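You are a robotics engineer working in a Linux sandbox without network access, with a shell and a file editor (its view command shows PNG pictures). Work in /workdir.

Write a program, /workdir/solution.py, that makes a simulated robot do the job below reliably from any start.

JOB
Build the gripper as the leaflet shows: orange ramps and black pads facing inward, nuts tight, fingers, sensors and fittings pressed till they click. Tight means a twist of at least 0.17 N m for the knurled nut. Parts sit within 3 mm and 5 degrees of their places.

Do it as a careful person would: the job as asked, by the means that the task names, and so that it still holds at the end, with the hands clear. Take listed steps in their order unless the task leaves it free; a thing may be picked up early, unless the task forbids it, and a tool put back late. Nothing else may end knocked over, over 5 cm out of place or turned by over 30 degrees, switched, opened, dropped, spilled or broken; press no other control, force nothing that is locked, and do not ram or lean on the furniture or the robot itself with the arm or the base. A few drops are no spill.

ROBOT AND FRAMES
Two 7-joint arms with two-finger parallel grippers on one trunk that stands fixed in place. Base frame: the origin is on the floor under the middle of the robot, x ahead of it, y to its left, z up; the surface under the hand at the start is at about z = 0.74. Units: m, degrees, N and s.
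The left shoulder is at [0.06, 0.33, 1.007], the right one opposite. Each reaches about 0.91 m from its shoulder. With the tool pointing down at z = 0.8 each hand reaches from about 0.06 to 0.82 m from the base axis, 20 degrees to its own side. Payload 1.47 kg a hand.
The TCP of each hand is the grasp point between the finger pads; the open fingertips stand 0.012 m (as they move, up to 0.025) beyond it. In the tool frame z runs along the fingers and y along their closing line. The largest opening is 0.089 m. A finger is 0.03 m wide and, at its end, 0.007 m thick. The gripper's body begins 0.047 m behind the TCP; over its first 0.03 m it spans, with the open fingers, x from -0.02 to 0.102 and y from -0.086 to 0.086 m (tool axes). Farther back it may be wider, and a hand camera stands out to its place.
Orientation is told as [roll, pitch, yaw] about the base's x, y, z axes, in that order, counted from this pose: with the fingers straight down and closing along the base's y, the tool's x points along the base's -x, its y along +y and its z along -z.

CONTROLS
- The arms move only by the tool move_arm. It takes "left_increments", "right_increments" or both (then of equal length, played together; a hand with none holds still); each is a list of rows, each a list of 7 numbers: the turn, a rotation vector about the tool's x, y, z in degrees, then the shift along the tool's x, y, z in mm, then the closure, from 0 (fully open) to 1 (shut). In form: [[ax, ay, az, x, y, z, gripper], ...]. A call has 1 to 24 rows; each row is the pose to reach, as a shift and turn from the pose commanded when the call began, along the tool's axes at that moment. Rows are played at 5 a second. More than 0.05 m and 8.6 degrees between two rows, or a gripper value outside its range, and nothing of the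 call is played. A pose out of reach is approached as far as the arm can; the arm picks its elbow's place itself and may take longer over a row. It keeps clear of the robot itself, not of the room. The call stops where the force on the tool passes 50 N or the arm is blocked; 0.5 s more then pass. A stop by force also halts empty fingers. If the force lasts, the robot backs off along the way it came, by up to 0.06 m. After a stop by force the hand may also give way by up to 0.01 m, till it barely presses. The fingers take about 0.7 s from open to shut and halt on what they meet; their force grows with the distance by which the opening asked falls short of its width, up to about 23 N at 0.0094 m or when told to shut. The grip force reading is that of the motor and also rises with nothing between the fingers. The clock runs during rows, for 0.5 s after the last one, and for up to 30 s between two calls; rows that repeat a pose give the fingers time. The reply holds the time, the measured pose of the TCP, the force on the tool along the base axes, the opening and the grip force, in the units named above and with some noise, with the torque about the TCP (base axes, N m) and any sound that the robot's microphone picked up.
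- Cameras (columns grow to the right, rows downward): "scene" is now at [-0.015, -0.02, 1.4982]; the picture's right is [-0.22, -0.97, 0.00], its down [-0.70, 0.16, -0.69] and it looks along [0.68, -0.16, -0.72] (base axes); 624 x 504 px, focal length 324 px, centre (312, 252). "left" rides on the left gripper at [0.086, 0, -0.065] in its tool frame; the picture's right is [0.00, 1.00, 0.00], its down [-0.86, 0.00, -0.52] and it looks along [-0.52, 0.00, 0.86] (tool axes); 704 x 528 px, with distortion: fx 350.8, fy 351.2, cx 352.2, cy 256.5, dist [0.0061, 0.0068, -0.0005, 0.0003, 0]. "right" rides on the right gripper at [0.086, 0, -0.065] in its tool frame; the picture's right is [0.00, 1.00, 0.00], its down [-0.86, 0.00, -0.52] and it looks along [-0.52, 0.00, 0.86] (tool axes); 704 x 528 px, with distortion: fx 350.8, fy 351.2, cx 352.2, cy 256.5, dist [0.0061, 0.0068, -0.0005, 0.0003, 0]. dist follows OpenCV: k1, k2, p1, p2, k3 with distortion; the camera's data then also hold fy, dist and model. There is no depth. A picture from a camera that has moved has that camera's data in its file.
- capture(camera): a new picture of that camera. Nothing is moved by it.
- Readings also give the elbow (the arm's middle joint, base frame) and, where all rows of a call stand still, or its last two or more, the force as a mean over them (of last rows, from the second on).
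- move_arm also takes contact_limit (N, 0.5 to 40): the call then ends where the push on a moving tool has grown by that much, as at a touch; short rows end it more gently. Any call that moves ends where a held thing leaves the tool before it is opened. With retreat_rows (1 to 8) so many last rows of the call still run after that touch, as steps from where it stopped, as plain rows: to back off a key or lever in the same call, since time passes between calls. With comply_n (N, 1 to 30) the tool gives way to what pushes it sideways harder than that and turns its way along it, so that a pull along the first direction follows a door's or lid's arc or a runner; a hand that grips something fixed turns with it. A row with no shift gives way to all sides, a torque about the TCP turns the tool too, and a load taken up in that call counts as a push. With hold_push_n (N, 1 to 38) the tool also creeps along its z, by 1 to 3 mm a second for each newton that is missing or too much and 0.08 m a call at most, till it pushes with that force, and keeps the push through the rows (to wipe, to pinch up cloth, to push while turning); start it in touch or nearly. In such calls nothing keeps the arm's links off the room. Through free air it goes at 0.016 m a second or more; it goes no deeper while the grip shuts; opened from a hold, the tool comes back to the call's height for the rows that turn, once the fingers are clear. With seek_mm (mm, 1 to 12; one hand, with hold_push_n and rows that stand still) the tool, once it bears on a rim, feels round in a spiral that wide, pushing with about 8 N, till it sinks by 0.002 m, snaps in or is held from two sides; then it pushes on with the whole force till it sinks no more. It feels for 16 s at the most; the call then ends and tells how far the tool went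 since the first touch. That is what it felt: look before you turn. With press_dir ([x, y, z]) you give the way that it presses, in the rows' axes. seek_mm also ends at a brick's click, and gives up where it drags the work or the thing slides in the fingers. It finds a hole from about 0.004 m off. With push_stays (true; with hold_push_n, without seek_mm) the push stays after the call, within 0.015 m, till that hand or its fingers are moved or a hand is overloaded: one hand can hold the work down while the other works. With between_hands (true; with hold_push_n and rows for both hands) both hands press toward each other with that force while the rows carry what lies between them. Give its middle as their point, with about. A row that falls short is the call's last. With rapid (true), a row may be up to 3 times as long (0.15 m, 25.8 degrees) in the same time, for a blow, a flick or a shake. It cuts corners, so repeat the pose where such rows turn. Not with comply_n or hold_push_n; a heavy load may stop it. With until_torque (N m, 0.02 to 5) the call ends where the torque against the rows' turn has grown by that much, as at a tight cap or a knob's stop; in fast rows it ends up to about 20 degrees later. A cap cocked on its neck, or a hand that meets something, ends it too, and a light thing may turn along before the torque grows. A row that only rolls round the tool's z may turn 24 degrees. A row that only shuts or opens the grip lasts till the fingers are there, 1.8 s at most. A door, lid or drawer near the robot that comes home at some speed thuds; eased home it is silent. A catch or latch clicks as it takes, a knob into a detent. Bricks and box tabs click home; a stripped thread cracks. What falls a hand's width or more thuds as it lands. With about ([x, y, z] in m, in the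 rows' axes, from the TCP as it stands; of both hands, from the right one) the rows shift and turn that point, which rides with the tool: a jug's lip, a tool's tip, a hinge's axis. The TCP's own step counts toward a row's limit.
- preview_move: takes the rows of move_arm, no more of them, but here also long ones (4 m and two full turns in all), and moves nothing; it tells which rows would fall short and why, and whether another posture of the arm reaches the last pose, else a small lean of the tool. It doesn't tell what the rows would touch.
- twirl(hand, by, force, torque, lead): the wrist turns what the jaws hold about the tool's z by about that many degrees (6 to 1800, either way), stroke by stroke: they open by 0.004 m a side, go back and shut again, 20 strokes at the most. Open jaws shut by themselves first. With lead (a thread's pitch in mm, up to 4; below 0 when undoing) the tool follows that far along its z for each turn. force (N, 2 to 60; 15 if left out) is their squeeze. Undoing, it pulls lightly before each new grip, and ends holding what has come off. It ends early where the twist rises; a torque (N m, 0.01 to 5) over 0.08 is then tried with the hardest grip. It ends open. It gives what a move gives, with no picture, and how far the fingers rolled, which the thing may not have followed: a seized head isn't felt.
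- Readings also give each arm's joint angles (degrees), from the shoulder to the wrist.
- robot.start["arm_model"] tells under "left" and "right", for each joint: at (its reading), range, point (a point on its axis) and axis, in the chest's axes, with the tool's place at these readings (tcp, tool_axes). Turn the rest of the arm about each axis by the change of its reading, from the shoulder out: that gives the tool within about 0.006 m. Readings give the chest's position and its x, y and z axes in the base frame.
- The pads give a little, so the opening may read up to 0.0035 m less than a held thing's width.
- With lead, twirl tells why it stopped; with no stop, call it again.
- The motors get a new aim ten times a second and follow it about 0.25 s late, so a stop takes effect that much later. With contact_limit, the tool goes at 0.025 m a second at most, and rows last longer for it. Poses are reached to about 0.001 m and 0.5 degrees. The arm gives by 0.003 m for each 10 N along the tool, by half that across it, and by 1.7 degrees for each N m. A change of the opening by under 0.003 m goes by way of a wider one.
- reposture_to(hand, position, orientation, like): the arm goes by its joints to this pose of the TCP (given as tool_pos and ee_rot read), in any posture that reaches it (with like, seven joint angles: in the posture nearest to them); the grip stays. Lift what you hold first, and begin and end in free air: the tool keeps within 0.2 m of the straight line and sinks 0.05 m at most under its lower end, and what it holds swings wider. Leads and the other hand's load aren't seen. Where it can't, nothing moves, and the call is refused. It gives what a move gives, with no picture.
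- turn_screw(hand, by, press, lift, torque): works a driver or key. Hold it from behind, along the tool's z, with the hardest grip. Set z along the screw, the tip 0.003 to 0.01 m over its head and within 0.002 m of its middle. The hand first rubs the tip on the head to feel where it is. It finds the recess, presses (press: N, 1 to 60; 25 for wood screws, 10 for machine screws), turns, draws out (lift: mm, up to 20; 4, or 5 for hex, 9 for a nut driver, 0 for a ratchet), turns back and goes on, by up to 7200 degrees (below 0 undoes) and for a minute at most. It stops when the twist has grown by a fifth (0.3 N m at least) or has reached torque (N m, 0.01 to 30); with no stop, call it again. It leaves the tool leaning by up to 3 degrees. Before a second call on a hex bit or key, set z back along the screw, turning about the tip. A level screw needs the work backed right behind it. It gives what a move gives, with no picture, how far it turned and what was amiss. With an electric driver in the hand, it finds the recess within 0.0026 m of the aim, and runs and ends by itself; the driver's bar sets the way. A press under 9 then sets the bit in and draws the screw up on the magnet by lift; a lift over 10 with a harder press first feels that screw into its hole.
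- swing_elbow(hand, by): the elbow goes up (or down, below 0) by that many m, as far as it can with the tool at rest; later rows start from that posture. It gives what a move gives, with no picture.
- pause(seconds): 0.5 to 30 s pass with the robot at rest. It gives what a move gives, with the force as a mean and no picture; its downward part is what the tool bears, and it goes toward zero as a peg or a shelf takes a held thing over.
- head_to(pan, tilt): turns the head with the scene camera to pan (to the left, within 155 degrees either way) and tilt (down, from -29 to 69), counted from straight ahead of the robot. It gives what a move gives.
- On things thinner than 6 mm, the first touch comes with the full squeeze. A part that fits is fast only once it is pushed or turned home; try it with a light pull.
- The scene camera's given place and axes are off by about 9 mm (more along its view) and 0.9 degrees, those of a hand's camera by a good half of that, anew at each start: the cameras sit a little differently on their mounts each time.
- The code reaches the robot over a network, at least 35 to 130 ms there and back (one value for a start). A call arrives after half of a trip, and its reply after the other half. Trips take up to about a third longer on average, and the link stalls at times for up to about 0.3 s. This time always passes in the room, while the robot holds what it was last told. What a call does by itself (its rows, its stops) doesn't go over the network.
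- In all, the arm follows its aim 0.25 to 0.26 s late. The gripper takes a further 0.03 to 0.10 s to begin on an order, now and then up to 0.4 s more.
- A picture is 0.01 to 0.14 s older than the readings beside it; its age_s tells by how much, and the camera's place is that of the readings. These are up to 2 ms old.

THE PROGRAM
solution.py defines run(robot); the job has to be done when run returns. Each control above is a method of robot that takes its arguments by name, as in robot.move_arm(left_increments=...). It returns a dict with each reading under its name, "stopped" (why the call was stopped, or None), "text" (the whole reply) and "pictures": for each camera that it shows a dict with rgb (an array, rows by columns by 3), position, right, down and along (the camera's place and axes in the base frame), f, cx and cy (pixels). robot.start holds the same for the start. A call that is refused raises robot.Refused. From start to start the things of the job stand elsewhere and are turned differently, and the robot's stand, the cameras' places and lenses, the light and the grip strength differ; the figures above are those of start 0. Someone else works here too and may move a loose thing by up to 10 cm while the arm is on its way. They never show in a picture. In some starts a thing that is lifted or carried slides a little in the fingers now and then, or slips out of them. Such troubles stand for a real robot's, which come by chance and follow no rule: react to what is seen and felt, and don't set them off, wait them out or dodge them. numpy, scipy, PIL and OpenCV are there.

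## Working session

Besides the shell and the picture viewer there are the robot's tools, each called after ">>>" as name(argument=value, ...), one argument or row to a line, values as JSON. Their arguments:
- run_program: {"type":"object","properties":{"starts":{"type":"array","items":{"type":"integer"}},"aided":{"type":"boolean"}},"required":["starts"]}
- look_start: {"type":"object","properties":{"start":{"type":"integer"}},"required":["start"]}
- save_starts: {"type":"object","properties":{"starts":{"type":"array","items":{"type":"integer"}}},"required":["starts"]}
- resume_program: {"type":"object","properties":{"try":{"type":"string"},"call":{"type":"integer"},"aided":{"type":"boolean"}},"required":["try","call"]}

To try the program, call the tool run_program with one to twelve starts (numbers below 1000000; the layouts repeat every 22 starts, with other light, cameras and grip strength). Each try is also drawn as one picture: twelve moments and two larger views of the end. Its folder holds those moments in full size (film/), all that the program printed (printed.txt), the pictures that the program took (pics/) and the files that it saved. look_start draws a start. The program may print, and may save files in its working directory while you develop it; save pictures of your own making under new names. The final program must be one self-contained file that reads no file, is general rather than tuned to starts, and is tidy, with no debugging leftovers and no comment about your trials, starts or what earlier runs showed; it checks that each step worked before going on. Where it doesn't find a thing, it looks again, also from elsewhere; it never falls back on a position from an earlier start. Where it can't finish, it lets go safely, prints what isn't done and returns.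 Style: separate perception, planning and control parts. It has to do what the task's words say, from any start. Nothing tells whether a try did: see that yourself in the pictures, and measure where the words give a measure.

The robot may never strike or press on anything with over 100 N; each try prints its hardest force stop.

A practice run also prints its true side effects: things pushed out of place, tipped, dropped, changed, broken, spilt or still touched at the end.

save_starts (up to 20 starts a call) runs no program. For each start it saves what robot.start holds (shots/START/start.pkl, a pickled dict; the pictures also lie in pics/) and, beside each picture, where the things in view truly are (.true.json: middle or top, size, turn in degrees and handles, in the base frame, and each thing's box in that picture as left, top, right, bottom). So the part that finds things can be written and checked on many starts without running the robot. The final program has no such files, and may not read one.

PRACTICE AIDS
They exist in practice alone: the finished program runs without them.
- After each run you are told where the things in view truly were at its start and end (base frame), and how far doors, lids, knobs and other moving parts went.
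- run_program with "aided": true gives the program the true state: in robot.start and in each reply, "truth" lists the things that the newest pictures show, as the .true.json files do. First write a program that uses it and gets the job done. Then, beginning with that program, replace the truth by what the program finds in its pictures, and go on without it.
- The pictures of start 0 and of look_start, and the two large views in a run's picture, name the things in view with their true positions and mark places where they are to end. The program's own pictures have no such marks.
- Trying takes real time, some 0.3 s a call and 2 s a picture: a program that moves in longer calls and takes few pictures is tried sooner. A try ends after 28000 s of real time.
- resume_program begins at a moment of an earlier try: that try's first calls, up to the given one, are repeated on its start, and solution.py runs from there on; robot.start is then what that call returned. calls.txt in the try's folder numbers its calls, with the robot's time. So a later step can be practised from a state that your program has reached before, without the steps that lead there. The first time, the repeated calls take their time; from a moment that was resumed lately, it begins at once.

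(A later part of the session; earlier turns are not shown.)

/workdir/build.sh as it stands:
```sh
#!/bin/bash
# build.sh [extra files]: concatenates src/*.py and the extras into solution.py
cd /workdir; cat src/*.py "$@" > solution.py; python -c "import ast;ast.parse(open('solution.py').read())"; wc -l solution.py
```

>>> run_program(
  starts=[300,301,302,303,304,305,306,307,308,309,310,311],
)

```text
start 300: the program ran to its end; ended at 1424 s after 521 calls; force stops 0; side effects: none; picture: runs/039_start300/film.png
truly, at the start (base frame, m): brass piston middle [0.718, -0.123, 0.752], turned 82.0 degrees; guide bar middle [0.504, -0.013, 0.751], turned -90.0 degrees; sliding jaw middle [0.741, 0.164, 0.758], turned -73.0 degrees; spacer bush middle [0.684, -0.183, 0.748], turned -113.0 degrees; sliding jaw middle [0.669, 0.122, 0.758], turned 154.0 degrees; spacer bush middle [0.598, -0.045, 0.748], turned -39.0 degrees; gripper finger middle [0.61, 0.237, 0.766], turned -151.0 degrees; knurled nut middle [0.658, 0.273, 0.748], turned 59.0 degrees; jaw sensor middle [0.739, 0.106, 0.754], turned 15.0 degrees; blue air fitting middle [0.831, 0.06, 0.753], turned 125.0 degrees; gripper finger middle [0.606, -0.141, 0.766], turned -86.0 degrees; knurled nut middle [0.545, -0.221, 0.748], turned -42.0 degrees; jaw sensor middle [0.768, 0.072, 0.754], turned 97.0 degrees; red air fitting middle [0.575, 0.031, 0.753], turned -54.0 degrees
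truly, at the end (base frame, m): brass piston middle [0.68, 0.01, 0.804], turned 52.0 degrees; guide bar middle [0.68, 0.01, 0.811], turned -90.0 degrees; sliding jaw middle [0.68, -0.018, 0.81], turned -90.0 degrees; gripper finger middle [0.68, 0.041, 0.841], turned 90.0 degrees; knurled nut middle [0.68, 0.086, 0.822], turned 1.0 degrees; jaw sensor middle [0.64, -0.046, 0.798], turned -90.0 degrees; blue air fitting middle [0.64, 0.029, 0.797], turned 110.0 degrees; gripper finger middle [0.68, -0.02, 0.841], turned -90.0 degrees; knurled nut middle [0.68, -0.066, 0.822], turned -41.0 degrees; jaw sensor middle [0.64, 0.066, 0.798], turned 90.0 degrees; red air fitting middle [0.64, -0.009, 0.797], turned -115.0 degrees; retaining bar middle [0.535, -0.61, 0.761], turned -90.0 degrees; brown fuse plug middle [0.535, -0.42, 0.753], turned -90.0 degrees; red fuse plug middle [0.6, -0.42, 0.753], turned -90.0 degrees; yellow fuse plug middle [0.6, -0.36, 0.753], turned -90.0 degrees; orange relay middle [0.67, -0.42, 0.76], turned -90.0 degrees
guide bar: the fingers didn't close on the part
The gripper is built.

start 301: the program ran to its end; ended at 951 s after 345 calls; force stops 0; side effects: none; picture: runs/039_start301/film.png
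truly, at the start (base frame, m): brass piston middle [0.636, 0.038, 0.752], turned -104.0 degrees; guide bar middle [0.484, -0.08, 0.757], turned -88.0 degrees; sliding jaw middle [0.756, -0.136, 0.758], turned -176.0 degrees; spacer bush middle [0.694, -0.148, 0.748], turned 161.0 degrees; sliding jaw middle [0.542, -0.057, 0.758], turned -1.0 degrees; spacer bush middle [0.616, -0.243, 0.748], turned 96.0 degrees; gripper finger middle [0.557, 0.031, 0.766], turned -59.0 degrees; knurled nut middle [0.49, 0.116, 0.748], turned -105.0 degrees; jaw sensor middle [0.429, -0.132, 0.754], turned -78.0 degrees; blue air fitting middle [0.535, 0.129, 0.753], turned -177.0 degrees; gripper finger middle [0.627, -0.396, 0.766], turned 180.0 degrees; knurled nut middle [0.708, -0.391, 0.748], turned -169.0 degrees; jaw sensor middle [0.482, -0.241, 0.754], turned 123.0 degrees; red air fitting middle [0.664, -0.287, 0.753], turned -125.0 degrees
truly, at the end (base frame, m): brass piston middle [0.63, -0.09, 0.804], turned -119.0 degrees; guide bar middle [0.63, -0.091, 0.811], turned -90.0 degrees; sliding jaw middle [0.63, -0.12, 0.81], turned -90.0 degrees; sliding jaw middle [0.63, -0.061, 0.81], turned 90.0 degrees; gripper finger middle [0.63, -0.059, 0.841], turned 90.0 degrees; knurled nut middle [0.63, -0.014, 0.822], turned -131.0 degrees; jaw sensor middle [0.59, -0.034, 0.798], turned -90.0 degrees; blue air fitting middle [0.59, -0.071, 0.797], turned 123.0 degrees; gripper finger middle [0.63, -0.121, 0.841], turned -90.0 degrees; knurled nut middle [0.63, -0.166, 0.822], turned -164.0 degrees; jaw sensor middle [0.59, -0.146, 0.798], turned 91.0 degrees; red air fitting middle [0.59, -0.109, 0.797], turned -155.0 degrees; brown fuse plug middle [0.485, -0.52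, 0.753], turned -90.0 degrees; red fuse plug middle [0.55, -0.52, 0.753], turned -90.0 degrees; yellow fuse plug middle [0.55, -0.46, 0.753], turned -90.0 degrees; retaining bar middle [0.485, -0.71, 0.761], turned -90.0 degrees
The gripper is built.

start 302: the program ran to its end; ended at 1347 s after 520 calls; force stops 0; side effects: none; picture: runs/039_start302/film.png
truly, at the start (base frame, m): brass piston middle [0.653, 0.034, 0.752], turned -22.0 degrees; guide bar middle [0.454, -0.071, 0.752], turned -92.0 degrees; sliding jaw middle [0.6, 0.095, 0.758], turned 175.0 degrees; spacer bush middle [0.709, 0.016, 0.748], turned 8.0 degrees; sliding jaw middle [0.473, 0.06, 0.758], turned 179.0 degrees; spacer bush middle [0.707, 0.083, 0.748], turned 52.0 degrees; gripper finger middle [0.742, -0.204, 0.766], turned -107.0 degrees; knurled nut middle [0.703, 0.156, 0.748], turned 161.0 degrees; jaw sensor middle [0.653, 0.081, 0.754], turned 107.0 degrees; blue air fitting middle [0.843, 0.115, 0.753], turned 62.0 degrees; gripper finger middle [0.55, -0.031, 0.766], turned -140.0 degrees; knurled nut middle [0.523, -0.409, 0.748], turned -65.0 degrees; jaw sensor middle [0.772, -0.257, 0.754], turned 66.0 degrees; red air fitting middle [0.615, -0.217, 0.753], turned 119.0 degrees; yellow fuse plug middle [0.55, -0.46, 0.753], turned -90.0 degrees; blue relay middle [0.62, -0.46, 0.76], turned -90.0 degrees
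truly, at the end (base frame, m): brass piston middle [0.63, -0.09, 0.804], turned -37.0 degrees; guide bar middle [0.63, -0.091, 0.811], turned -90.0 degrees; sliding jaw middle [0.63, -0.062, 0.81], turned 90.0 degrees; sliding jaw middle [0.63, -0.119, 0.81], turned -90.0 degrees; gripper finger middle [0.63, -0.06, 0.841], turned 90.0 degrees; knurled nut middle [0.63, -0.014, 0.822], turned 116.0 degrees; jaw sensor middle [0.59, -0.034, 0.798], turned 89.0 degrees; blue air fitting middle [0.59, -0.071, 0.797], turned -59.0 degrees; gripper finger middle [0.63, -0.12, 0.841], turned -90.0 degrees; knurled nut middle [0.63, -0.166, 0.822], turned -55.0 degrees; jaw sensor middle [0.59, -0.146, 0.798], turned 90.0 degrees; red air fitting middle [0.59, -0.109, 0.797], turned -151.0 degrees; brown fuse plug middle [0.485, -0.52, 0.753], turned -90.0 degrees; red fuse plug middle [0.55, -0.52, 0.753], turned -90.0 degrees; yellow fuse plug middle [0.55, -0.46, 0.753], turned -90.0 degrees; retaining bar middle [0.485, -0.71, 0.761], turned -90.0 degrees
guide bar: the fingers didn't close on the part
blue fitting: the fingers didn't close on the part
The gripper is built.

start 303: the program ran to its end; ended at 1865 s after 708 calls; force stops 0; side effects: none; picture: runs/039_start303/film.png
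truly, at the start (base frame, m): brass piston middle [0.593, 0.235, 0.752], turned -42.0 degrees; guide bar middle [0.526, -0.072, 0.752], turned -67.0 degrees; sliding jaw middle [0.731, 0.185, 0.758], turned -85.0 degrees; spacer bush middle [0.623, -0.108, 0.748], turned 38.0 degrees; sliding jaw middle [0.776, -0.167, 0.758], turned -23.0 degrees; spacer bush middle [0.661, -0.153, 0.748], turned -139.0 degrees; gripper finger middle [0.512, 0.24, 0.766], turned -112.0 degrees; knurled nut middle [0.804, 0.204, 0.748], turned 72.0 degrees; jaw sensor middle [0.719, 0.097, 0.754], turned -131.0 degrees; blue air fitting middle [0.646, 0.164, 0.753], turned 63.0 degrees; gripper finger middle [0.809, 0.011, 0.766], turned 110.0 degrees; knurled nut middle [0.759, -0.037, 0.748], turned 136.0 degrees; jaw sensor middle [0.687, 0.155, 0.754], turned -33.0 degrees; red air fitting middle [0.715, -0.321, 0.753], turned -100.0 degrees
truly, at the end (base frame, m): guide bar middle [0.68, 0.01, 0.811], turned -90.0 degrees; sliding jaw middle [0.68, -0.019, 0.81], turned -90.0 degrees; gripper finger middle [0.68, 0.04, 0.841], turned 90.0 degrees; knurled nut middle [0.68, -0.066, 0.822], turned -60.0 degrees; jaw sensor middle [0.64, -0.046, 0.798], turned 90.0 degrees; blue air fitting middle [0.64, 0.029, 0.797], turned 93.0 degrees; gripper finger middle [0.68, -0.021, 0.841], turned -90.0 degrees; knurled nut middle [0.68, 0.086, 0.822], turned -133.0 degrees; jaw sensor middle [0.64, 0.066, 0.798], turned -90.0 degrees; red air fitting middle [0.64, -0.009, 0.797], turned -85.0 degrees; retaining bar middle [0.535, -0.61, 0.761], turned -90.0 degrees; brown fuse plug middle [0.535, -0.42, 0.753], turned -90.0 degrees; red fuse plug middle [0.6, -0.42, 0.753],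 turned -90.0 degrees; yellow fuse plug middle [0.6, -0.36, 0.753], turned -90.0 degrees; orange relay middle [0.67, -0.42, 0.76], turned -90.0 degrees; blue relay middle [0.67, -0.36, 0.76], turned -90.0 degrees
right jaw: the part isn't where it was
guide bar: the part isn't where it was
guide bar: the part isn't where it was
guide bar: the left hand was held up: stopped in row 13 (left hand): the held thing left the tool; the commanded pose is now the measured one
The gripper is built.

start 304: the program ran to its end; ended at 1185 s after 432 calls; force stops 0; side effects: none; picture: runs/039_start304/film.png
truly, at the start (base frame, m): brass piston middle [0.611, 0.109, 0.752], turned -170.0 degrees; guide bar middle [0.48, 0.001, 0.757], turned -97.0 degrees; sliding jaw middle [0.742, 0.169, 0.758], turned -104.0 degrees; spacer bush middle [0.716, -0.038, 0.748], turned -32.0 degrees; sliding jaw middle [0.573, -0.098, 0.758], turned 24.0 degrees; spacer bush middle [0.604, -0.248, 0.748], turned 45.0 degrees; gripper finger middle [0.493, 0.172, 0.766], turned -128.0 degrees; knurled nut middle [0.594, 0.181, 0.748], turned 159.0 degrees; jaw sensor middle [0.622, -0.086, 0.754], turned -11.0 degrees; blue air fitting middle [0.573, 0.249, 0.753], turned 143.0 degrees; gripper finger middle [0.565, -0.189, 0.766], turned 174.0 degrees; knurled nut middle [0.714, 0.07, 0.748], turned 164.0 degrees; jaw sensor middle [0.476, -0.19, 0.754], turned -116.0 degrees; red air fitting middle [0.724, -0.109, 0.753], turned -118.0 degrees; yellow fuse plug middle [0.55, -0.36, 0.753], turned -90.0 degrees; brown fuse plug middle [0.485, -0.42, 0.753], turned -90.0 degrees
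truly, at the end (base frame, m): brass piston middle [0.63, 0.01, 0.804], turned -141.0 degrees; guide bar middle [0.63, 0.01, 0.811], turned -90.0 degrees; sliding jaw middle [0.63, -0.019, 0.81], turned -90.0 degrees; gripper finger middle [0.63, 0.041, 0.841], turned 90.0 degrees; knurled nut middle [0.63, 0.086, 0.822], turned 122.0 degrees; jaw sensor middle [0.59, -0.046, 0.798], turned -91.0 degrees; blue air fitting middle [0.59, 0.029, 0.797], turned 173.0 degrees; gripper finger middle [0.63, -0.02, 0.841], turned -90.0 degrees; knurled nut middle [0.63, -0.066, 0.822], turned 121.0 degrees; jaw sensor middle [0.59, 0.066, 0.798], turned -90.0 degrees; red air fitting middle [0.59, -0.009, 0.797], turned -162.0 degrees; retaining bar middle [0.485, -0.61, 0.761], turned -90.0 degrees; brown fuse plug middle [0.485, -0.42, 0.753], turned -90.0 degrees; red fuse plug middle [0.55, -0.42, 0.753], turned -90.0 degrees; orange relay middle [0.62, -0.42, 0.76], turned -90.0 degrees; yellow fuse plug middle [0.55, -0.36, 0.753], turned -90.0 degrees
left bush: the fingers didn't close on the part
The gripper is built.

start 305: the program ran to its end; ended at 1111 s after 410 calls; force stops 0; side effects: none; picture: runs/039_start305/film.png
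truly, at the start (base frame, m): brass piston middle [0.747, 0.18, 0.752], turned -125.0 degrees; guide bar middle [0.478, -0.054, 0.757], turned -86.0 degrees; sliding jaw middle [0.637, 0.087, 0.758], turned 57.0 degrees; spacer bush middle [0.591, 0.15, 0.748], turned -135.0 degrees; sliding jaw middle [0.767, -0.21, 0.758], turned 62.0 degrees; spacer bush middle [0.683, -0.045, 0.748], turned 33.0 degrees; gripper finger middle [0.696, 0.22, 0.766], turned -174.0 degrees; knurled nut middle [0.465, 0.174, 0.748], turned 144.0 degrees; jaw sensor middle [0.679, 0.071, 0.754], turned -68.0 degrees; blue air fitting middle [0.538, 0.177, 0.753], turned -118.0 degrees; gripper finger middle [0.773, -0.009, 0.766], turned 156.0 degrees; knurled nut middle [0.597, -0.201, 0.748], turned -50.0 degrees; jaw sensor middle [0.613, -0.259, 0.754], turned 66.0 degrees; red air fitting middle [0.696, -0.172, 0.753], turned -152.0 degrees; yellow fuse plug middle [0.55, -0.41, 0.753], turned -90.0 degrees; blue relay middle [0.62, -0.41, 0.76], turned -90.0 degrees
truly, at the end (base frame, m): guide bar middle [0.63, -0.041, 0.811], turned -90.0 degrees; spacer bush middle [0.63, 0.035, 0.8], turned -166.0 degrees; gripper finger middle [0.63, -0.009, 0.841], turned 90.0 degrees; knurled nut middle [0.63, 0.036, 0.822], turned 121.0 degrees; jaw sensor middle [0.59, 0.016, 0.798], turned -91.0 degrees; blue air fitting middle [0.59, -0.021, 0.797], turned -73.0 degrees; gripper finger middle [0.63, -0.07, 0.841], turned -90.0 degrees; knurled nut middle [0.63, -0.116, 0.822], turned -54.0 degrees; jaw sensor middle [0.59, -0.096, 0.798], turned 90.0 degrees; red air fitting middle [0.59, -0.059, 0.797], turned -152.0 degrees; brown fuse plug middle [0.485, -0.47, 0.753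], turned -90.0 degrees; retaining bar middle [0.485, -0.66, 0.761], turned -90.0 degrees; red fuse plug middle [0.55, -0.47, 0.753], turned -90.0 degrees; yellow fuse plug middle [0.55, -0.41, 0.753], turned -90.0 degrees; orange relay middle [0.62, -0.47, 0.76], turned -90.0 degrees; blue relay middle [0.62, -0.41, 0.76], turned -90.0 degrees
right bush: the part isn't where it was
The gripper is built.

start 306: the program ran to its end; ended at 1388 s after 545 calls; force stops 0; side effects: none; picture: runs/039_start306/film.png
truly, at the start (base frame, m): brass piston middle [0.661, 0.232, 0.752], turned -36.0 degrees; guide bar middle [0.487, 0.053, 0.757], turned -93.0 degrees; sliding jaw middle [0.723, 0.222, 0.758], turned -171.0 degrees; spacer bush middle [0.476, -0.066, 0.748], turned -1.0 degrees; sliding jaw middle [0.614, -0.292, 0.758], turned 75.0 degrees; spacer bush middle [0.562, -0.209, 0.748], turned 6.0 degrees; gripper finger middle [0.589, 0.168, 0.766], turned 72.0 degrees; knurled nut middle [0.542, 0.12, 0.748], turned -79.0 degrees; jaw sensor middle [0.699, -0.084, 0.754], turned -142.0 degrees; blue air fitting middle [0.781, -0.071, 0.753], turned 17.0 degrees; gripper finger middle [0.57, -0.091, 0.766], turned -156.0 degrees; knurled nut middle [0.584, -0.138, 0.748], turned -145.0 degrees; jaw sensor middle [0.515, -0.159, 0.754], turned 11.0 degrees; red air fitting middle [0.679, 0.096, 0.753], turned 34.0 degrees; yellow fuse plug middle [0.55, -0.36, 0.753], turned -90.0 degrees; blue relay middle [0.62, -0.36, 0.76], turned -90.0 degrees
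truly, at the end (base frame, m): brass piston middle [0.63, 0.01, 0.804], turned -46.0 degrees; guide bar middle [0.63, 0.009, 0.811], turned -90.0 degrees; sliding jaw middle [0.63, -0.019, 0.81], turned -90.0 degrees; gripper finger middle [0.63, 0.04, 0.841], turned 90.0 degrees; knurled nut middle [0.63, 0.086, 0.822], turned -43.0 degrees; jaw sensor middle [0.59, -0.046, 0.798], turned -90.0 degrees; blue air fitting middle [0.59, 0.029, 0.797], turned 137.0 degrees; gripper finger middle [0.63, -0.02, 0.841], turned -90.0 degrees; knurled nut middle [0.63, -0.066, 0.822], turned 136.0 degrees; jaw sensor middle [0.59, 0.066, 0.798], turned 90.0 degrees; red air fitting middle [0.59, -0.009, 0.797], turned 34.0 degrees; retaining bar middle [0.485, -0.61, 0.761], turned -90.0 degrees; brown fuse plug middle [0.485, -0.42, 0.753], turned -90.0 degrees; red fuse plug middle [0.55, -0.42, 0.753], turned -90.0 degrees; orange relay middle [0.62, -0.42, 0.76], turned -90.0 degrees; yellow fuse plug middle [0.55, -0.36, 0.753], turned -90.0 degrees
piston: the part isn't where it was
right bush: the left hand was held up: stopped in row 3 (left hand): the held thing left the tool; the commanded pose is now the measured one
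right bush: the right hand was held up: stopped in row 10 (right hand): the held thing left the tool; the commanded pose is now the measured one
The gripper is built.

start 307: the program ran to its end; ended at 1479 s after 576 calls; force stops 0; side effects: none; picture: runs/039_start307/film.png
truly, at the start (base frame, m): brass piston middle [0.629, 0.065, 0.752], turned -173.0 degrees; guide bar middle [0.478, -0.066, 0.757], turned -88.0 degrees; sliding jaw middle [0.682, 0.161, 0.758], turned -89.0 degrees; spacer bush middle [0.533, 0.165, 0.748], turned 7.0 degrees; sliding jaw middle [0.536, -0.088, 0.758], turned -24.0 degrees; spacer bush middle [0.735, -0.112, 0.748], turned 136.0 degrees; gripper finger middle [0.454, 0.054, 0.766], turned 100.0 degrees; knurled nut middle [0.739, 0.145, 0.748], turned 71.0 degrees; jaw sensor middle [0.674, 0.079, 0.754], turned -127.0 degrees; blue air fitting middle [0.503, 0.221, 0.753], turned -24.0 degrees; gripper finger middle [0.693, -0.127, 0.766], turned -95.0 degrees; knurled nut middle [0.655, -0.26, 0.748], turned 56.0 degrees; jaw sensor middle [0.561, -0.28, 0.754], turned 107.0 degrees; red air fitting middle [0.769, 0.026, 0.753], turned 40.0 degrees
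truly, at the end (base frame, m): guide bar middle [0.63, -0.04, 0.811], turned -90.0 degrees; gripper finger middle [0.63, -0.01, 0.841], turned 90.0 degrees; knurled nut middle [0.63, 0.036, 0.822], turned 45.0 degrees; jaw sensor middle [0.59, -0.096, 0.798], turned 90.0 degrees; gripper finger middle [0.63, -0.07, 0.841], turned -90.0 degrees; knurled nut middle [0.63, -0.116, 0.822], turned 46.0 degrees; jaw sensor middle [0.59, 0.016, 0.798], turned 90.0 degrees; retaining bar middle [0.485, -0.66, 0.761], turned -90.0 degrees; brown fuse plug middle [0.485, -0.47, 0.753], turned -90.0 degrees; red fuse plug middle [0.55, -0.47, 0.753], turned -90.0 degrees; yellow fuse plug middle [0.55, -0.41, 0.753], turned -90.0 degrees; orange relay middle [0.62, -0.47, 0.76], turned -90.0 degrees; blue relay middle [0.62, -0.41, 0.76], turned -90.0 degrees; orange relay middle [0.695, -0.47, 0.76], turned -90.0 degrees; battery cover middle [0.685, 0.65, 0.749], turned -90.0 degrees; blue relay middle [0.695, -0.41, 0.76], turned -90.0 degrees
right bush: the right hand was held up: stopped in row 19 (right hand): the held thing left the tool; the commanded pose is now the measured one
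right bush: the right hand was held up: stopped in row 10 (right hand): the held thing left the tool; the commanded pose is now the measured one
red fitting: the right hand was held up: stopped in row 9 (right hand): the held thing left the tool; the commanded pose is now the measured one
The gripper is built.

start 308: the program ran to its end; ended at 1115 s after 397 calls; force stops 0; side effects: none; picture: runs/039_start308/film.png
truly, at the start (base frame, m): brass piston middle [0.548, 0.049, 0.752], turned -148.0 degrees; guide bar middle [0.453, -0.074, 0.751], turned -90.0 degrees; sliding jaw middle [0.486, 0.115, 0.758], turned -133.0 degrees; spacer bush middle [0.603, 0.025, 0.748], turned 13.0 degrees; sliding jaw middle [0.601, -0.232, 0.758], turned 130.0 degrees; spacer bush middle [0.704, -0.382, 0.748], turned -87.0 degrees; gripper finger middle [0.775, 0.018, 0.766], turned 63.0 degrees; knurled nut middle [0.552, -0.084, 0.748], turned 143.0 degrees; jaw sensor middle [0.593, -0.17, 0.754], turned -107.0 degrees; blue air fitting middle [0.625, 0.137, 0.753], turned -151.0 degrees; gripper finger middle [0.523, -0.166, 0.766], turned 53.0 degrees; knurled nut middle [0.741, -0.23, 0.748], turned -28.0 degrees; jaw sensor middle [0.782, -0.08, 0.754], turned -82.0 degrees; red air fitting middle [0.752, -0.156, 0.753], turned -125.0 degrees
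truly, at the end (base frame, m): brass piston middle [0.63, -0.09, 0.804], turned -163.0 degrees; guide bar middle [0.63, -0.09, 0.811], turned 90.0 degrees; sliding jaw middle [0.63, -0.12, 0.81], turned -90.0 degrees; sliding jaw middle [0.63, -0.06, 0.81], turned 90.0 degrees; gripper finger middle [0.63, -0.122, 0.841], turned -90.0 degrees; knurled nut middle [0.63, -0.166, 0.822], turned 167.0 degrees; jaw sensor middle [0.59, -0.034, 0.798], turned -90.0 degrees; blue air fitting middle [0.59, -0.071, 0.797], turned -106.0 degrees; gripper finger middle [0.63, -0.059, 0.841], turned 90.0 degrees; knurled nut middle [0.63, -0.014, 0.822], turned -37.0 degrees; red air fitting middle [0.59, -0.109, 0.797], turned -155.0 degrees; brown fuse plug middle [0.485, -0.52, 0.753], turned -90.0 degrees; red fuse plug middle [0.55, -0.52, 0.753], turned -90.0 degrees; yellow fuse plug middle [0.55, -0.46, 0.753], turned -90.0 degrees; retaining bar middle [0.485, -0.71, 0.761], turned -90.0 degrees; orange relay middle [0.62, -0.52, 0.76], turned -90.0 degrees
The gripper is built.

start 309: the program ran to its end; ended at 1489 s after 589 calls; force stops 0; side effects: none; picture: runs/039_start309/film.png
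truly, at the start (base frame, m): brass piston middle [0.616, 0.082, 0.752], turned 30.0 degrees; guide bar middle [0.523, -0.011, 0.757], turned -90.0 degrees; sliding jaw middle [0.754, 0.125, 0.758], turned -105.0 degrees; spacer bush middle [0.554, 0.182, 0.748], turned -11.0 degrees; sliding jaw middle [0.562, -0.157, 0.758], turned -142.0 degrees; spacer bush middle [0.71, 0.139, 0.748], turned -170.0 degrees; gripper finger middle [0.818, -0.01, 0.766], turned 168.0 degrees; knurled nut middle [0.65, 0.242, 0.748], turned -133.0 degrees; jaw sensor middle [0.505, 0.103, 0.754], turned -64.0 degrees; blue air fitting middle [0.504, 0.146, 0.753], turned -148.0 degrees; gripper finger middle [0.674, -0.139, 0.766], turned -87.0 degrees; knurled nut middle [0.832, -0.186, 0.748], turned -30.0 degrees; jaw sensor middle [0.587, -0.012, 0.754], turned -36.0 degrees; red air fitting middle [0.584, 0.032, 0.753], turned -178.0 degrees
truly, at the end (base frame, m): brass piston middle [0.68, 0.01, 0.804], turned 45.0 degrees; guide bar middle [0.679, 0.009, 0.811], turned -90.0 degrees; sliding jaw middle [0.68, -0.02, 0.81], turned -90.0 degrees; gripper finger middle [0.68, 0.041, 0.841], turned 90.0 degrees; knurled nut middle [0.68, 0.086, 0.822], turned -179.0 degrees; jaw sensor middle [0.64, 0.066, 0.798], turned -90.0 degrees; blue air fitting middle [0.64, 0.029, 0.797], turned -88.0 degrees; gripper finger middle [0.68, -0.022, 0.841], turned -90.0 degrees; knurled nut middle [0.68, -0.066, 0.822], turned -25.0 degrees; jaw sensor middle [0.64, -0.046, 0.798], turned -90.0 degrees; red air fitting middle [0.64, -0.009, 0.797], turned 121.0 degrees; retaining bar middle [0.535, -0.61, 0.761], turned -90.0 degrees; brown fuse plug middle [0.535, -0.42, 0.753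], turned -90.0 degrees; red fuse plug middle [0.6, -0.42, 0.753], turned -90.0 degrees; yellow fuse plug middle [0.6, -0.36, 0.753], turned -90.0 degrees; orange relay middle [0.67, -0.42, 0.76], turned -90.0 degrees
guide bar: the left hand was held up: stopped in row 9 (left hand): the held thing left the tool; the commanded pose is now the measured one
guide bar: the fingers didn't close on the part
guide bar: the fingers didn't close on the part
left finger: the part has shifted in the fingers
The gripper is built.

start 310: the program ran to its end; ended at 1283 s after 494 calls; force stops 0; side effects: none; picture: runs/039_start310/film.png
truly, at the start (base frame, m): brass piston middle [0.696, -0.133, 0.752], turned -156.0 degrees; guide bar middle [0.487, -0.064, 0.757], turned -99.0 degrees; sliding jaw middle [0.697, -0.045, 0.758], turned -163.0 degrees; spacer bush middle [0.614, 0.029, 0.748], turned 122.0 degrees; sliding jaw middle [0.681, -0.386, 0.758], turned 28.0 degrees; spacer bush middle [0.774, 0.031, 0.748], turned -25.0 degrees; gripper finger middle [0.819, 0.135, 0.766], turned 48.0 degrees; knurled nut middle [0.476, 0.123, 0.748], turned -34.0 degrees; jaw sensor middle [0.651, -0.281, 0.754], turned 136.0 degrees; blue air fitting middle [0.59, 0.111, 0.753], turned 8.0 degrees; gripper finger middle [0.544, -0.286, 0.766], turned 40.0 degrees; knurled nut middle [0.451, -0.275, 0.748], turned -80.0 degrees; jaw sensor middle [0.555, -0.185, 0.754], turned 73.0 degrees; red air fitting middle [0.682, 0.08, 0.753], turned -84.0 degrees; yellow fuse plug middle [0.55, -0.46, 0.753], turned -90.0 degrees; blue relay middle [0.62, -0.46, 0.76], turned -90.0 degrees
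truly, at the end (base frame, m): guide bar middle [0.629, -0.09, 0.811], turned -90.0 degrees; gripper finger middle [0.63, -0.121, 0.841], turned -90.0 degrees; knurled nut middle [0.63, -0.014, 0.822], turned -90.0 degrees; blue air fitting middle [0.59, -0.071, 0.797], turned 53.0 degrees; gripper finger middle [0.63, -0.059, 0.841], turned 90.0 degrees; knurled nut middle [0.63, -0.166, 0.822], turned -159.0 degrees; jaw sensor middle [0.59, -0.146, 0.798], turned -90.0 degrees; brown fuse plug middle [0.485, -0.52, 0.753], turned -90.0 degrees; red fuse plug middle [0.55, -0.52, 0.753], turned -90.0 degrees; yellow fuse plug middle [0.55, -0.46, 0.753], turned -90.0 degrees; retaining bar middle [0.485, -0.71, 0.761], turned -90.0 degrees; orange relay middle [0.62, -0.52, 0.76], turned -90.0 degrees; blue relay middle [0.62, -0.46, 0.76], turned -90.0 degrees; orange relay middle [0.695, -0.52, 0.76], turned -90.0 degrees; battery cover middle [0.685, 0.6, 0.749], turned -90.0 degrees; blue relay middle [0.695, -0.46, 0.76], turned -90.0 degrees
right nut: the fingers didn't close on the part
right sensor: the right hand was held up: stopped in row 12 (right hand): the held thing left the tool; the commanded pose is now the measured one
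The gripper is built.

start 311: the program ran to its end; ended at 1328 s after 488 calls; force stops 0; side effects: none; picture: runs/039_start311/film.png
truly, at the start (base frame, m): brass piston middle [0.464, 0.105, 0.752], turned -66.0 degrees; guide bar middle [0.526, 0.004, 0.743], turned -88.0 degrees; sliding jaw middle [0.51, 0.167, 0.758], turned -103.0 degrees; spacer bush middle [0.699, -0.178, 0.748], turned 8.0 degrees; sliding jaw middle [0.67, -0.102, 0.758], turned -127.0 degrees; spacer bush middle [0.731, -0.014, 0.748], turned 64.0 degrees; gripper finger middle [0.706, 0.084, 0.766], turned -48.0 degrees; knurled nut middle [0.611, -0.092, 0.748], turned 171.0 degrees; jaw sensor middle [0.595, 0.146, 0.754], turned 132.0 degrees; blue air fitting middle [0.459, 0.226, 0.753], turned -165.0 degrees; gripper finger middle [0.588, -0.217, 0.766], turned -1.0 degrees; knurled nut middle [0.723, -0.069, 0.748], turned 64.0 degrees; jaw sensor middle [0.729, 0.028, 0.754], turned 122.0 degrees; red air fitting middle [0.592, -0.179, 0.753], turned 53.0 degrees
truly, at the end (base frame, m): guide bar middle [0.63, 0.01, 0.811], turned -90.0 degrees; gripper finger middle [0.63, -0.022, 0.841], turned -90.0 degrees; knurled nut middle [0.63, 0.086, 0.822], turned -152.0 degrees; jaw sensor middle [0.59, 0.066, 0.798], turned -90.0 degrees; blue air fitting middle [0.59, 0.029, 0.797], turned 120.0 degrees; gripper finger middle [0.63, 0.041, 0.841], turned 90.0 degrees; knurled nut middle [0.63, -0.066, 0.822], turned 110.0 degrees; jaw sensor middle [0.59, -0.046, 0.798], turned 90.0 degrees; red air fitting middle [0.59, -0.009, 0.797], turned -51.0 degrees; retaining bar middle [0.485, -0.61, 0.761], turned -90.0 degrees; brown fuse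 plug middle [0.485, -0.42, 0.753], turned -90.0 degrees; red fuse plug middle [0.55, -0.42, 0.753], turned -90.0 degrees; orange relay middle [0.62, -0.42, 0.76], turned -90.0 degrees; yellow fuse plug middle [0.55, -0.36, 0.753], turned -90.0 degrees; blue relay middle [0.62, -0.36, 0.76], turned -90.0 degrees; orange relay middle [0.695, -0.42, 0.76], turned -90.0 degrees
piston: the left hand was held up: stopped in row 12 (left hand): the held thing left the tool; the commanded pose is now the measured one
The gripper is built.
```

```bash
cd /workdir && cat src/*.py | cmp - solution.py && echo "solution.py = clean build"; ls runs/039_start307 runs/039_start307/film; ls runs/039_start307/pics | tail -6; tail -5 runs/039_start307/calls.txt | cut -c1-200
```

```text
solution.py = clean build
runs/039_start307:
calls.txt
film
film.png
pics
printed.txt
solution.py

runs/039_start307/film:
00_0s.png
01_41s.png
02_105s.png
03_149s.png
04_210s.png
05_299s.png
06_429s.png
07_598s.png
08_928s.png
09_1094s.png
10_1278s.png
11_1479s.png
620_right.json
620_right.png
624_right.json
624_right.png
629_right.json
629_right.png
572 1470.9 s move_arm
573 1471.0 s capture
574 1472.7 s move_arm
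575 1476.9 s move_arm
576 1478.9 s reposture_to
```

```bash
cd /workdir && cat > dev/ends.py <<'E'
# ends.py RUN OUT: the last hand picture of each start of a run, side by side
import sys,glob,cv2,numpy as np
ims=[]
for d in sorted(glob.glob(f'/workdir/runs/{sys.argv[1]}_start*')):
    f=sorted(glob.glob(d+'/pics/*.png'),key=lambda f:int(f.split('/')[-1].split('_')[0]))[-1]
    im=cv2.resize(cv2.imread(f)[:420,60:644],None,fx=.8,fy=.8,interpolation=cv2.INTER_AREA)
    im=(255*(im/255.)**.8).astype('u1');cv2.putText(im,d.split('start')[1],(5,22),0,.8,(0,255,255),2);ims.append(im)
while len(ims)%4: ims.append(np.zeros_like(ims[0]))
cv2.imwrite(sys.argv[2],np.vstack([np.hstack(ims[i:i+4]) for i in range(0,len(ims),4)]))
E
python dev/ends.py 039 v/ends039.png
```

```text
(no output)
```

View /workdir/v/ends039.png

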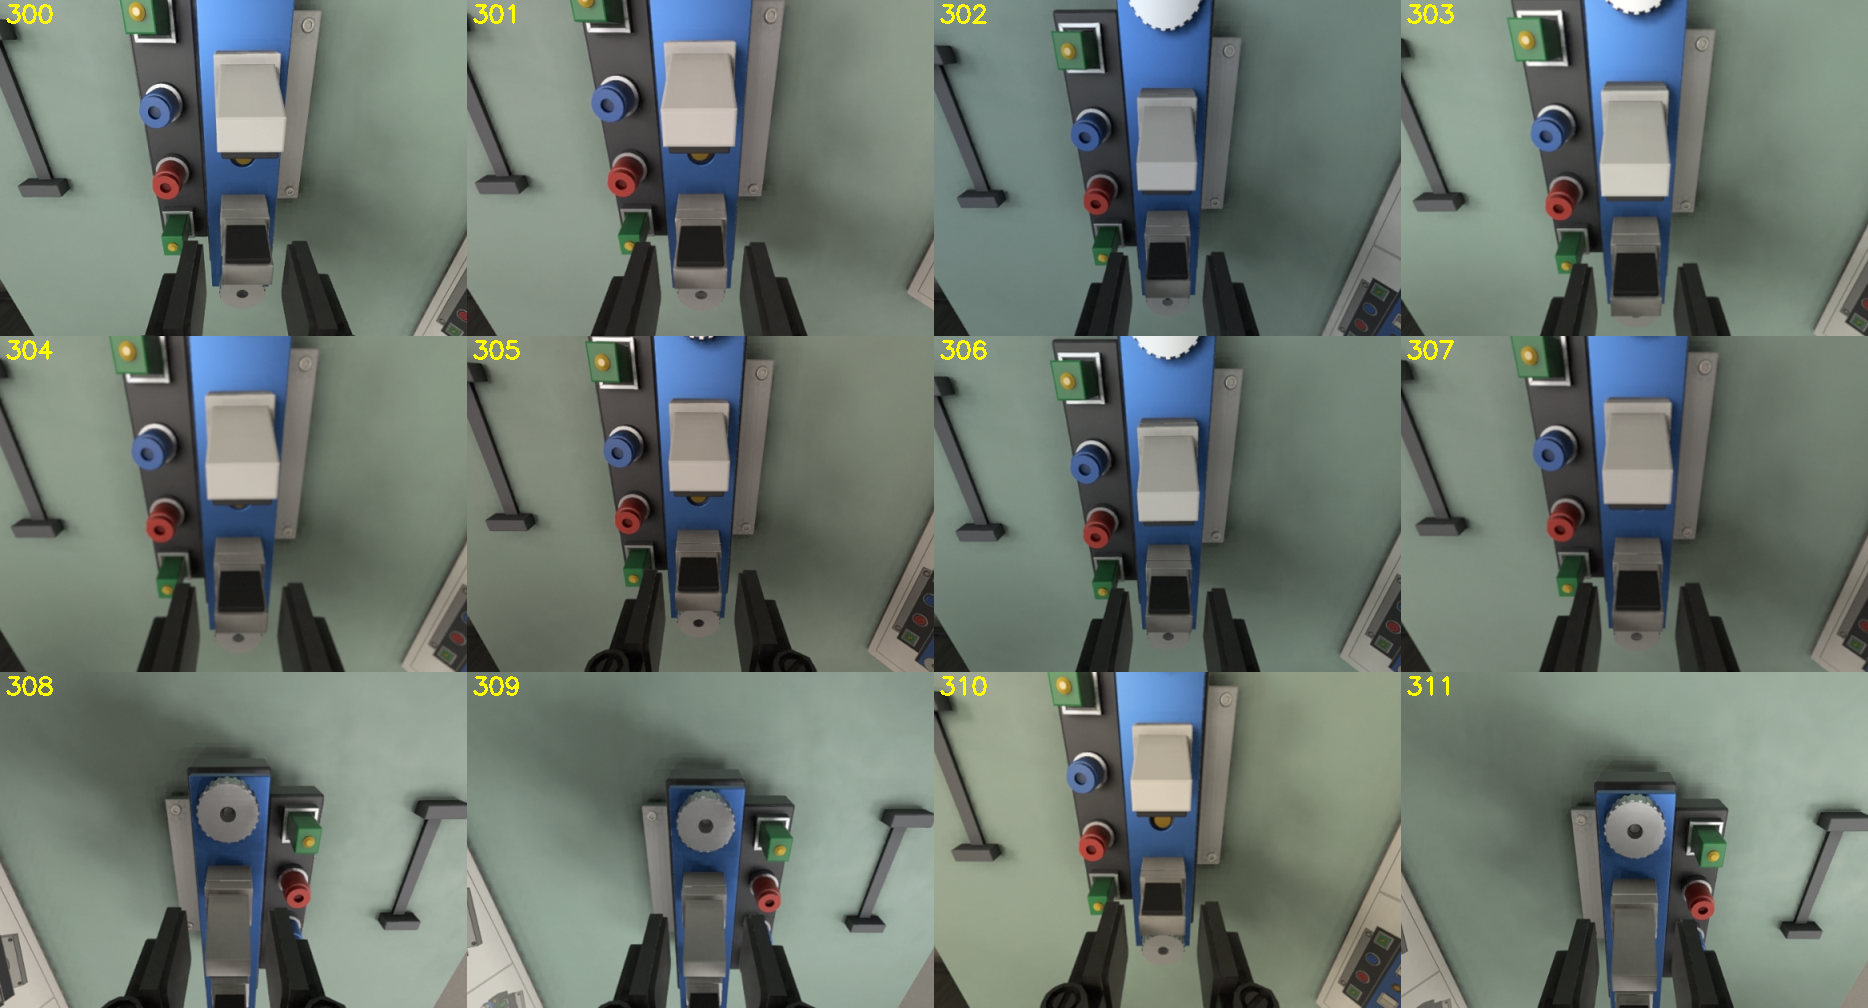

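```bash
cd /workdir && cp solution.py /tmp/solution_039.py && ./build.sh dev/trace.py
```

```text
2511 solution.py
```

>>> run_program(
  starts=[300,302,303,309],
  aided=true,
)

```text
start 300: the program ran to its end; ended at 1578 s after 590 calls; force stops 0; side effects: none; picture: runs/040_start300/film.png
truly, at the start (base frame, m): brass piston middle [0.718, -0.123, 0.752], turned 82.0 degrees; guide bar middle [0.504, -0.013, 0.751], turned -90.0 degrees; sliding jaw middle [0.741, 0.164, 0.758], turned -73.0 degrees; spacer bush middle [0.684, -0.183, 0.748], turned -113.0 degrees; sliding jaw middle [0.669, 0.122, 0.758], turned 154.0 degrees; spacer bush middle [0.598, -0.045, 0.748], turned -39.0 degrees; gripper finger middle [0.61, 0.237, 0.766], turned -151.0 degrees; knurled nut middle [0.658, 0.273, 0.748], turned 59.0 degrees; jaw sensor middle [0.739, 0.106, 0.754], turned 15.0 degrees; blue air fitting middle [0.831, 0.06, 0.753], turned 125.0 degrees; gripper finger middle [0.606, -0.141, 0.766], turned -86.0 degrees; knurled nut middle [0.545, -0.221, 0.748], turned -42.0 degrees; jaw sensor middle [0.768, 0.072, 0.754], turned 97.0 degrees; red air fitting middle [0.575, 0.031, 0.753], turned -54.0 degrees
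truly, at the end (base frame, m): brass piston middle [0.68, 0.01, 0.804], turned 52.0 degrees; guide bar middle [0.68, 0.011, 0.811], turned 90.0 degrees; sliding jaw middle [0.68, -0.018, 0.81], turned -90.0 degrees; gripper finger middle [0.68, 0.04, 0.841], turned 90.0 degrees; knurled nut middle [0.68, 0.086, 0.822], turned 1.0 degrees; jaw sensor middle [0.64, 0.066, 0.798], turned -90.0 degrees; blue air fitting middle [0.64, 0.029, 0.797], turned 154.0 degrees; gripper finger middle [0.68, -0.02, 0.841], turned -90.0 degrees; knurled nut middle [0.68, -0.066, 0.822], turned -44.0 degrees; jaw sensor middle [0.64, -0.046, 0.798], turned -90.0 degrees; red air fitting middle [0.64, -0.009, 0.797], turned -89.0 degrees; retaining bar middle [0.535, -0.61, 0.761], turned -90.0 degrees; brown fuse plug middle [0.535, -0.42, 0.753], turned -90.0 degrees; red fuse plug middle [0.6, -0.42, 0.753], turned -90.0 degrees; yellow fuse plug middle [0.6, -0.36, 0.753], turned -90.0 degrees; orange relay middle [0.67, -0.42, 0.76], turned -90.0 degrees
guide bar: the left hand was held up: out of reach
red fitting: the fingers didn't close on the part
The gripper is built.
real 1794 cpu 163

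start 302: the program ran to its end; ended at 1109 s after 396 calls; force stops 0; side effects: none; picture: runs/040_start302/film.png
truly, at the start (base frame, m): brass piston middle [0.653, 0.034, 0.752], turned -22.0 degrees; guide bar middle [0.454, -0.071, 0.752], turned -92.0 degrees; sliding jaw middle [0.6, 0.095, 0.758], turned 175.0 degrees; spacer bush middle [0.709, 0.016, 0.748], turned 8.0 degrees; sliding jaw middle [0.473, 0.06, 0.758], turned 179.0 degrees; spacer bush middle [0.707, 0.083, 0.748], turned 52.0 degrees; gripper finger middle [0.742, -0.204, 0.766], turned -107.0 degrees; knurled nut middle [0.703, 0.156, 0.748], turned 161.0 degrees; jaw sensor middle [0.653, 0.081, 0.754], turned 107.0 degrees; blue air fitting middle [0.843, 0.115, 0.753], turned 62.0 degrees; gripper finger middle [0.55, -0.031, 0.766], turned -140.0 degrees; knurled nut middle [0.523, -0.409, 0.748], turned -65.0 degrees; jaw sensor middle [0.772, -0.257, 0.754], turned 66.0 degrees; red air fitting middle [0.615, -0.217, 0.753], turned 119.0 degrees; yellow fuse plug middle [0.55, -0.46, 0.753], turned -90.0 degrees; blue relay middle [0.62, -0.46, 0.76], turned -90.0 degrees
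truly, at the end (base frame, m): brass piston middle [0.63, -0.09, 0.804], turned -37.0 degrees; guide bar middle [0.63, -0.09, 0.811], turned -90.0 degrees; sliding jaw middle [0.63, -0.062, 0.81], turned 90.0 degrees; sliding jaw middle [0.63, -0.12, 0.81], turned -90.0 degrees; gripper finger middle [0.63, -0.06, 0.841], turned 90.0 degrees; knurled nut middle [0.63, -0.014, 0.822], turned 121.0 degrees; jaw sensor middle [0.59, -0.034, 0.798], turned 90.0 degrees; blue air fitting middle [0.59, -0.071, 0.797], turned -57.0 degrees; gripper finger middle [0.63, -0.121, 0.841], turned -90.0 degrees; knurled nut middle [0.63, -0.166, 0.822], turned -56.0 degrees; jaw sensor middle [0.59, -0.146, 0.798], turned 90.0 degrees; red air fitting middle [0.59, -0.109, 0.797], turned -152.0 degrees; brown fuse plug middle [0.485, -0.52, 0.753], turned -90.0 degrees; red fuse plug middle [0.55, -0.52, 0.753], turned -90.0 degrees; yellow fuse plug middle [0.55, -0.46, 0.753], turned -90.0 degrees; retaining bar middle [0.485, -0.71, 0.761], turned -90.0 degrees
The gripper is built.
real 1251 cpu 81

start 303: the program ran to its end; ended at 1477 s after 544 calls; force stops 0; side effects: none; picture: runs/040_start303/film.png
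truly, at the start (base frame, m): brass piston middle [0.593, 0.235, 0.752], turned -42.0 degrees; guide bar middle [0.526, -0.072, 0.752], turned -67.0 degrees; sliding jaw middle [0.731, 0.185, 0.758], turned -85.0 degrees; spacer bush middle [0.623, -0.108, 0.748], turned 38.0 degrees; sliding jaw middle [0.776, -0.167, 0.758], turned -23.0 degrees; spacer bush middle [0.661, -0.153, 0.748], turned -139.0 degrees; gripper finger middle [0.512, 0.24, 0.766], turned -112.0 degrees; knurled nut middle [0.804, 0.204, 0.748], turned 72.0 degrees; jaw sensor middle [0.719, 0.097, 0.754], turned -131.0 degrees; blue air fitting middle [0.646, 0.164, 0.753], turned 63.0 degrees; gripper finger middle [0.809, 0.011, 0.766], turned 110.0 degrees; knurled nut middle [0.759, -0.037, 0.748], turned 136.0 degrees; jaw sensor middle [0.687, 0.155, 0.754], turned -33.0 degrees; red air fitting middle [0.715, -0.321, 0.753], turned -100.0 degrees
truly, at the end (base frame, m): guide bar middle [0.68, 0.01, 0.811], turned -90.0 degrees; spacer bush middle [0.68, 0.086, 0.8], turned -124.0 degrees; gripper finger middle [0.68, 0.04, 0.841], turned 90.0 degrees; knurled nut middle [0.68, -0.066, 0.822], turned 1.0 degrees; jaw sensor middle [0.64, -0.046, 0.798], turned 89.0 degrees; blue air fitting middle [0.64, 0.029, 0.797], turned 93.0 degrees; gripper finger middle [0.68, -0.02, 0.841], turned -90.0 degrees; knurled nut middle [0.68, 0.086, 0.822], turned -164.0 degrees; jaw sensor middle [0.64, 0.066, 0.798], turned -90.0 degrees; red air fitting middle [0.64, -0.009, 0.797], turned -84.0 degrees; retaining bar middle [0.535, -0.61, 0.761], turned -90.0 degrees; brown fuse plug middle [0.535, -0.42, 0.753], turned -90.0 degrees; red fuse plug middle [0.6, -0.42, 0.753], turned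 -90.0 degrees; yellow fuse plug middle [0.6, -0.36, 0.753], turned -90.0 degrees; orange relay middle [0.67, -0.42, 0.76], turned -90.0 degrees; blue relay middle [0.67, -0.36, 0.76], turned -90.0 degrees
piston: the left hand was held up: stopped in row 8 (left hand): the held thing left the tool; the commanded pose is now the measured one
right jaw: the right hand was held up: stopped in row 17 (right hand): the held thing left the tool; the commanded pose is now the measured one
The gripper is built.
real 1647 cpu 148

start 309: the program ran to its end; ended at 1365 s after 521 calls; force stops 0; side effects: none; picture: runs/040_start309/film.png
truly, at the start (base frame, m): brass piston middle [0.616, 0.082, 0.752], turned 30.0 degrees; guide bar middle [0.523, -0.011, 0.757], turned -90.0 degrees; sliding jaw middle [0.754, 0.125, 0.758], turned -105.0 degrees; spacer bush middle [0.554, 0.182, 0.748], turned -11.0 degrees; sliding jaw middle [0.562, -0.157, 0.758], turned -142.0 degrees; spacer bush middle [0.71, 0.139, 0.748], turned -170.0 degrees; gripper finger middle [0.818, -0.01, 0.766], turned 168.0 degrees; knurled nut middle [0.65, 0.242, 0.748], turned -133.0 degrees; jaw sensor middle [0.505, 0.103, 0.754], turned -64.0 degrees; blue air fitting middle [0.504, 0.146, 0.753], turned -148.0 degrees; gripper finger middle [0.674, -0.139, 0.766], turned -87.0 degrees; knurled nut middle [0.832, -0.186, 0.748], turned -30.0 degrees; jaw sensor middle [0.587, -0.012, 0.754], turned -36.0 degrees; red air fitting middle [0.584, 0.032, 0.753], turned -178.0 degrees
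truly, at the end (base frame, m): brass piston middle [0.68, 0.009, 0.804], turned 34.0 degrees; guide bar middle [0.68, 0.01, 0.811], turned -90.0 degrees; sliding jaw middle [0.68, -0.02, 0.81], turned -90.0 degrees; gripper finger middle [0.68, 0.04, 0.841], turned 90.0 degrees; knurled nut middle [0.68, 0.086, 0.822], turned 179.0 degrees; jaw sensor middle [0.64, 0.066, 0.798], turned -90.0 degrees; blue air fitting middle [0.64, 0.029, 0.797], turned -79.0 degrees; gripper finger middle [0.68, -0.022, 0.841], turned -90.0 degrees; knurled nut middle [0.68, -0.066, 0.822], turned -46.0 degrees; jaw sensor middle [0.64, -0.046, 0.798], turned -90.0 degrees; red air fitting middle [0.64, -0.009, 0.797], turned 121.0 degrees; retaining bar middle [0.535, -0.61, 0.761], turned -90.0 degrees; brown fuse plug middle [0.535, -0.42, 0.753], turned -90.0 degrees; red fuse plug middle [0.6, -0.42, 0.753], turned -90.0 degrees; yellow fuse plug middle [0.6, -0.36, 0.753], turned -90.0 degrees; orange relay middle [0.67, -0.42, 0.76], turned -90.0 degrees
left bush: the fingers didn't close on the part
right bush: the right hand was held up: stopped in row 16 (right hand): the held thing left the tool; the commanded pose is now the measured one
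The gripper is built.
real 1531 cpu 102
```

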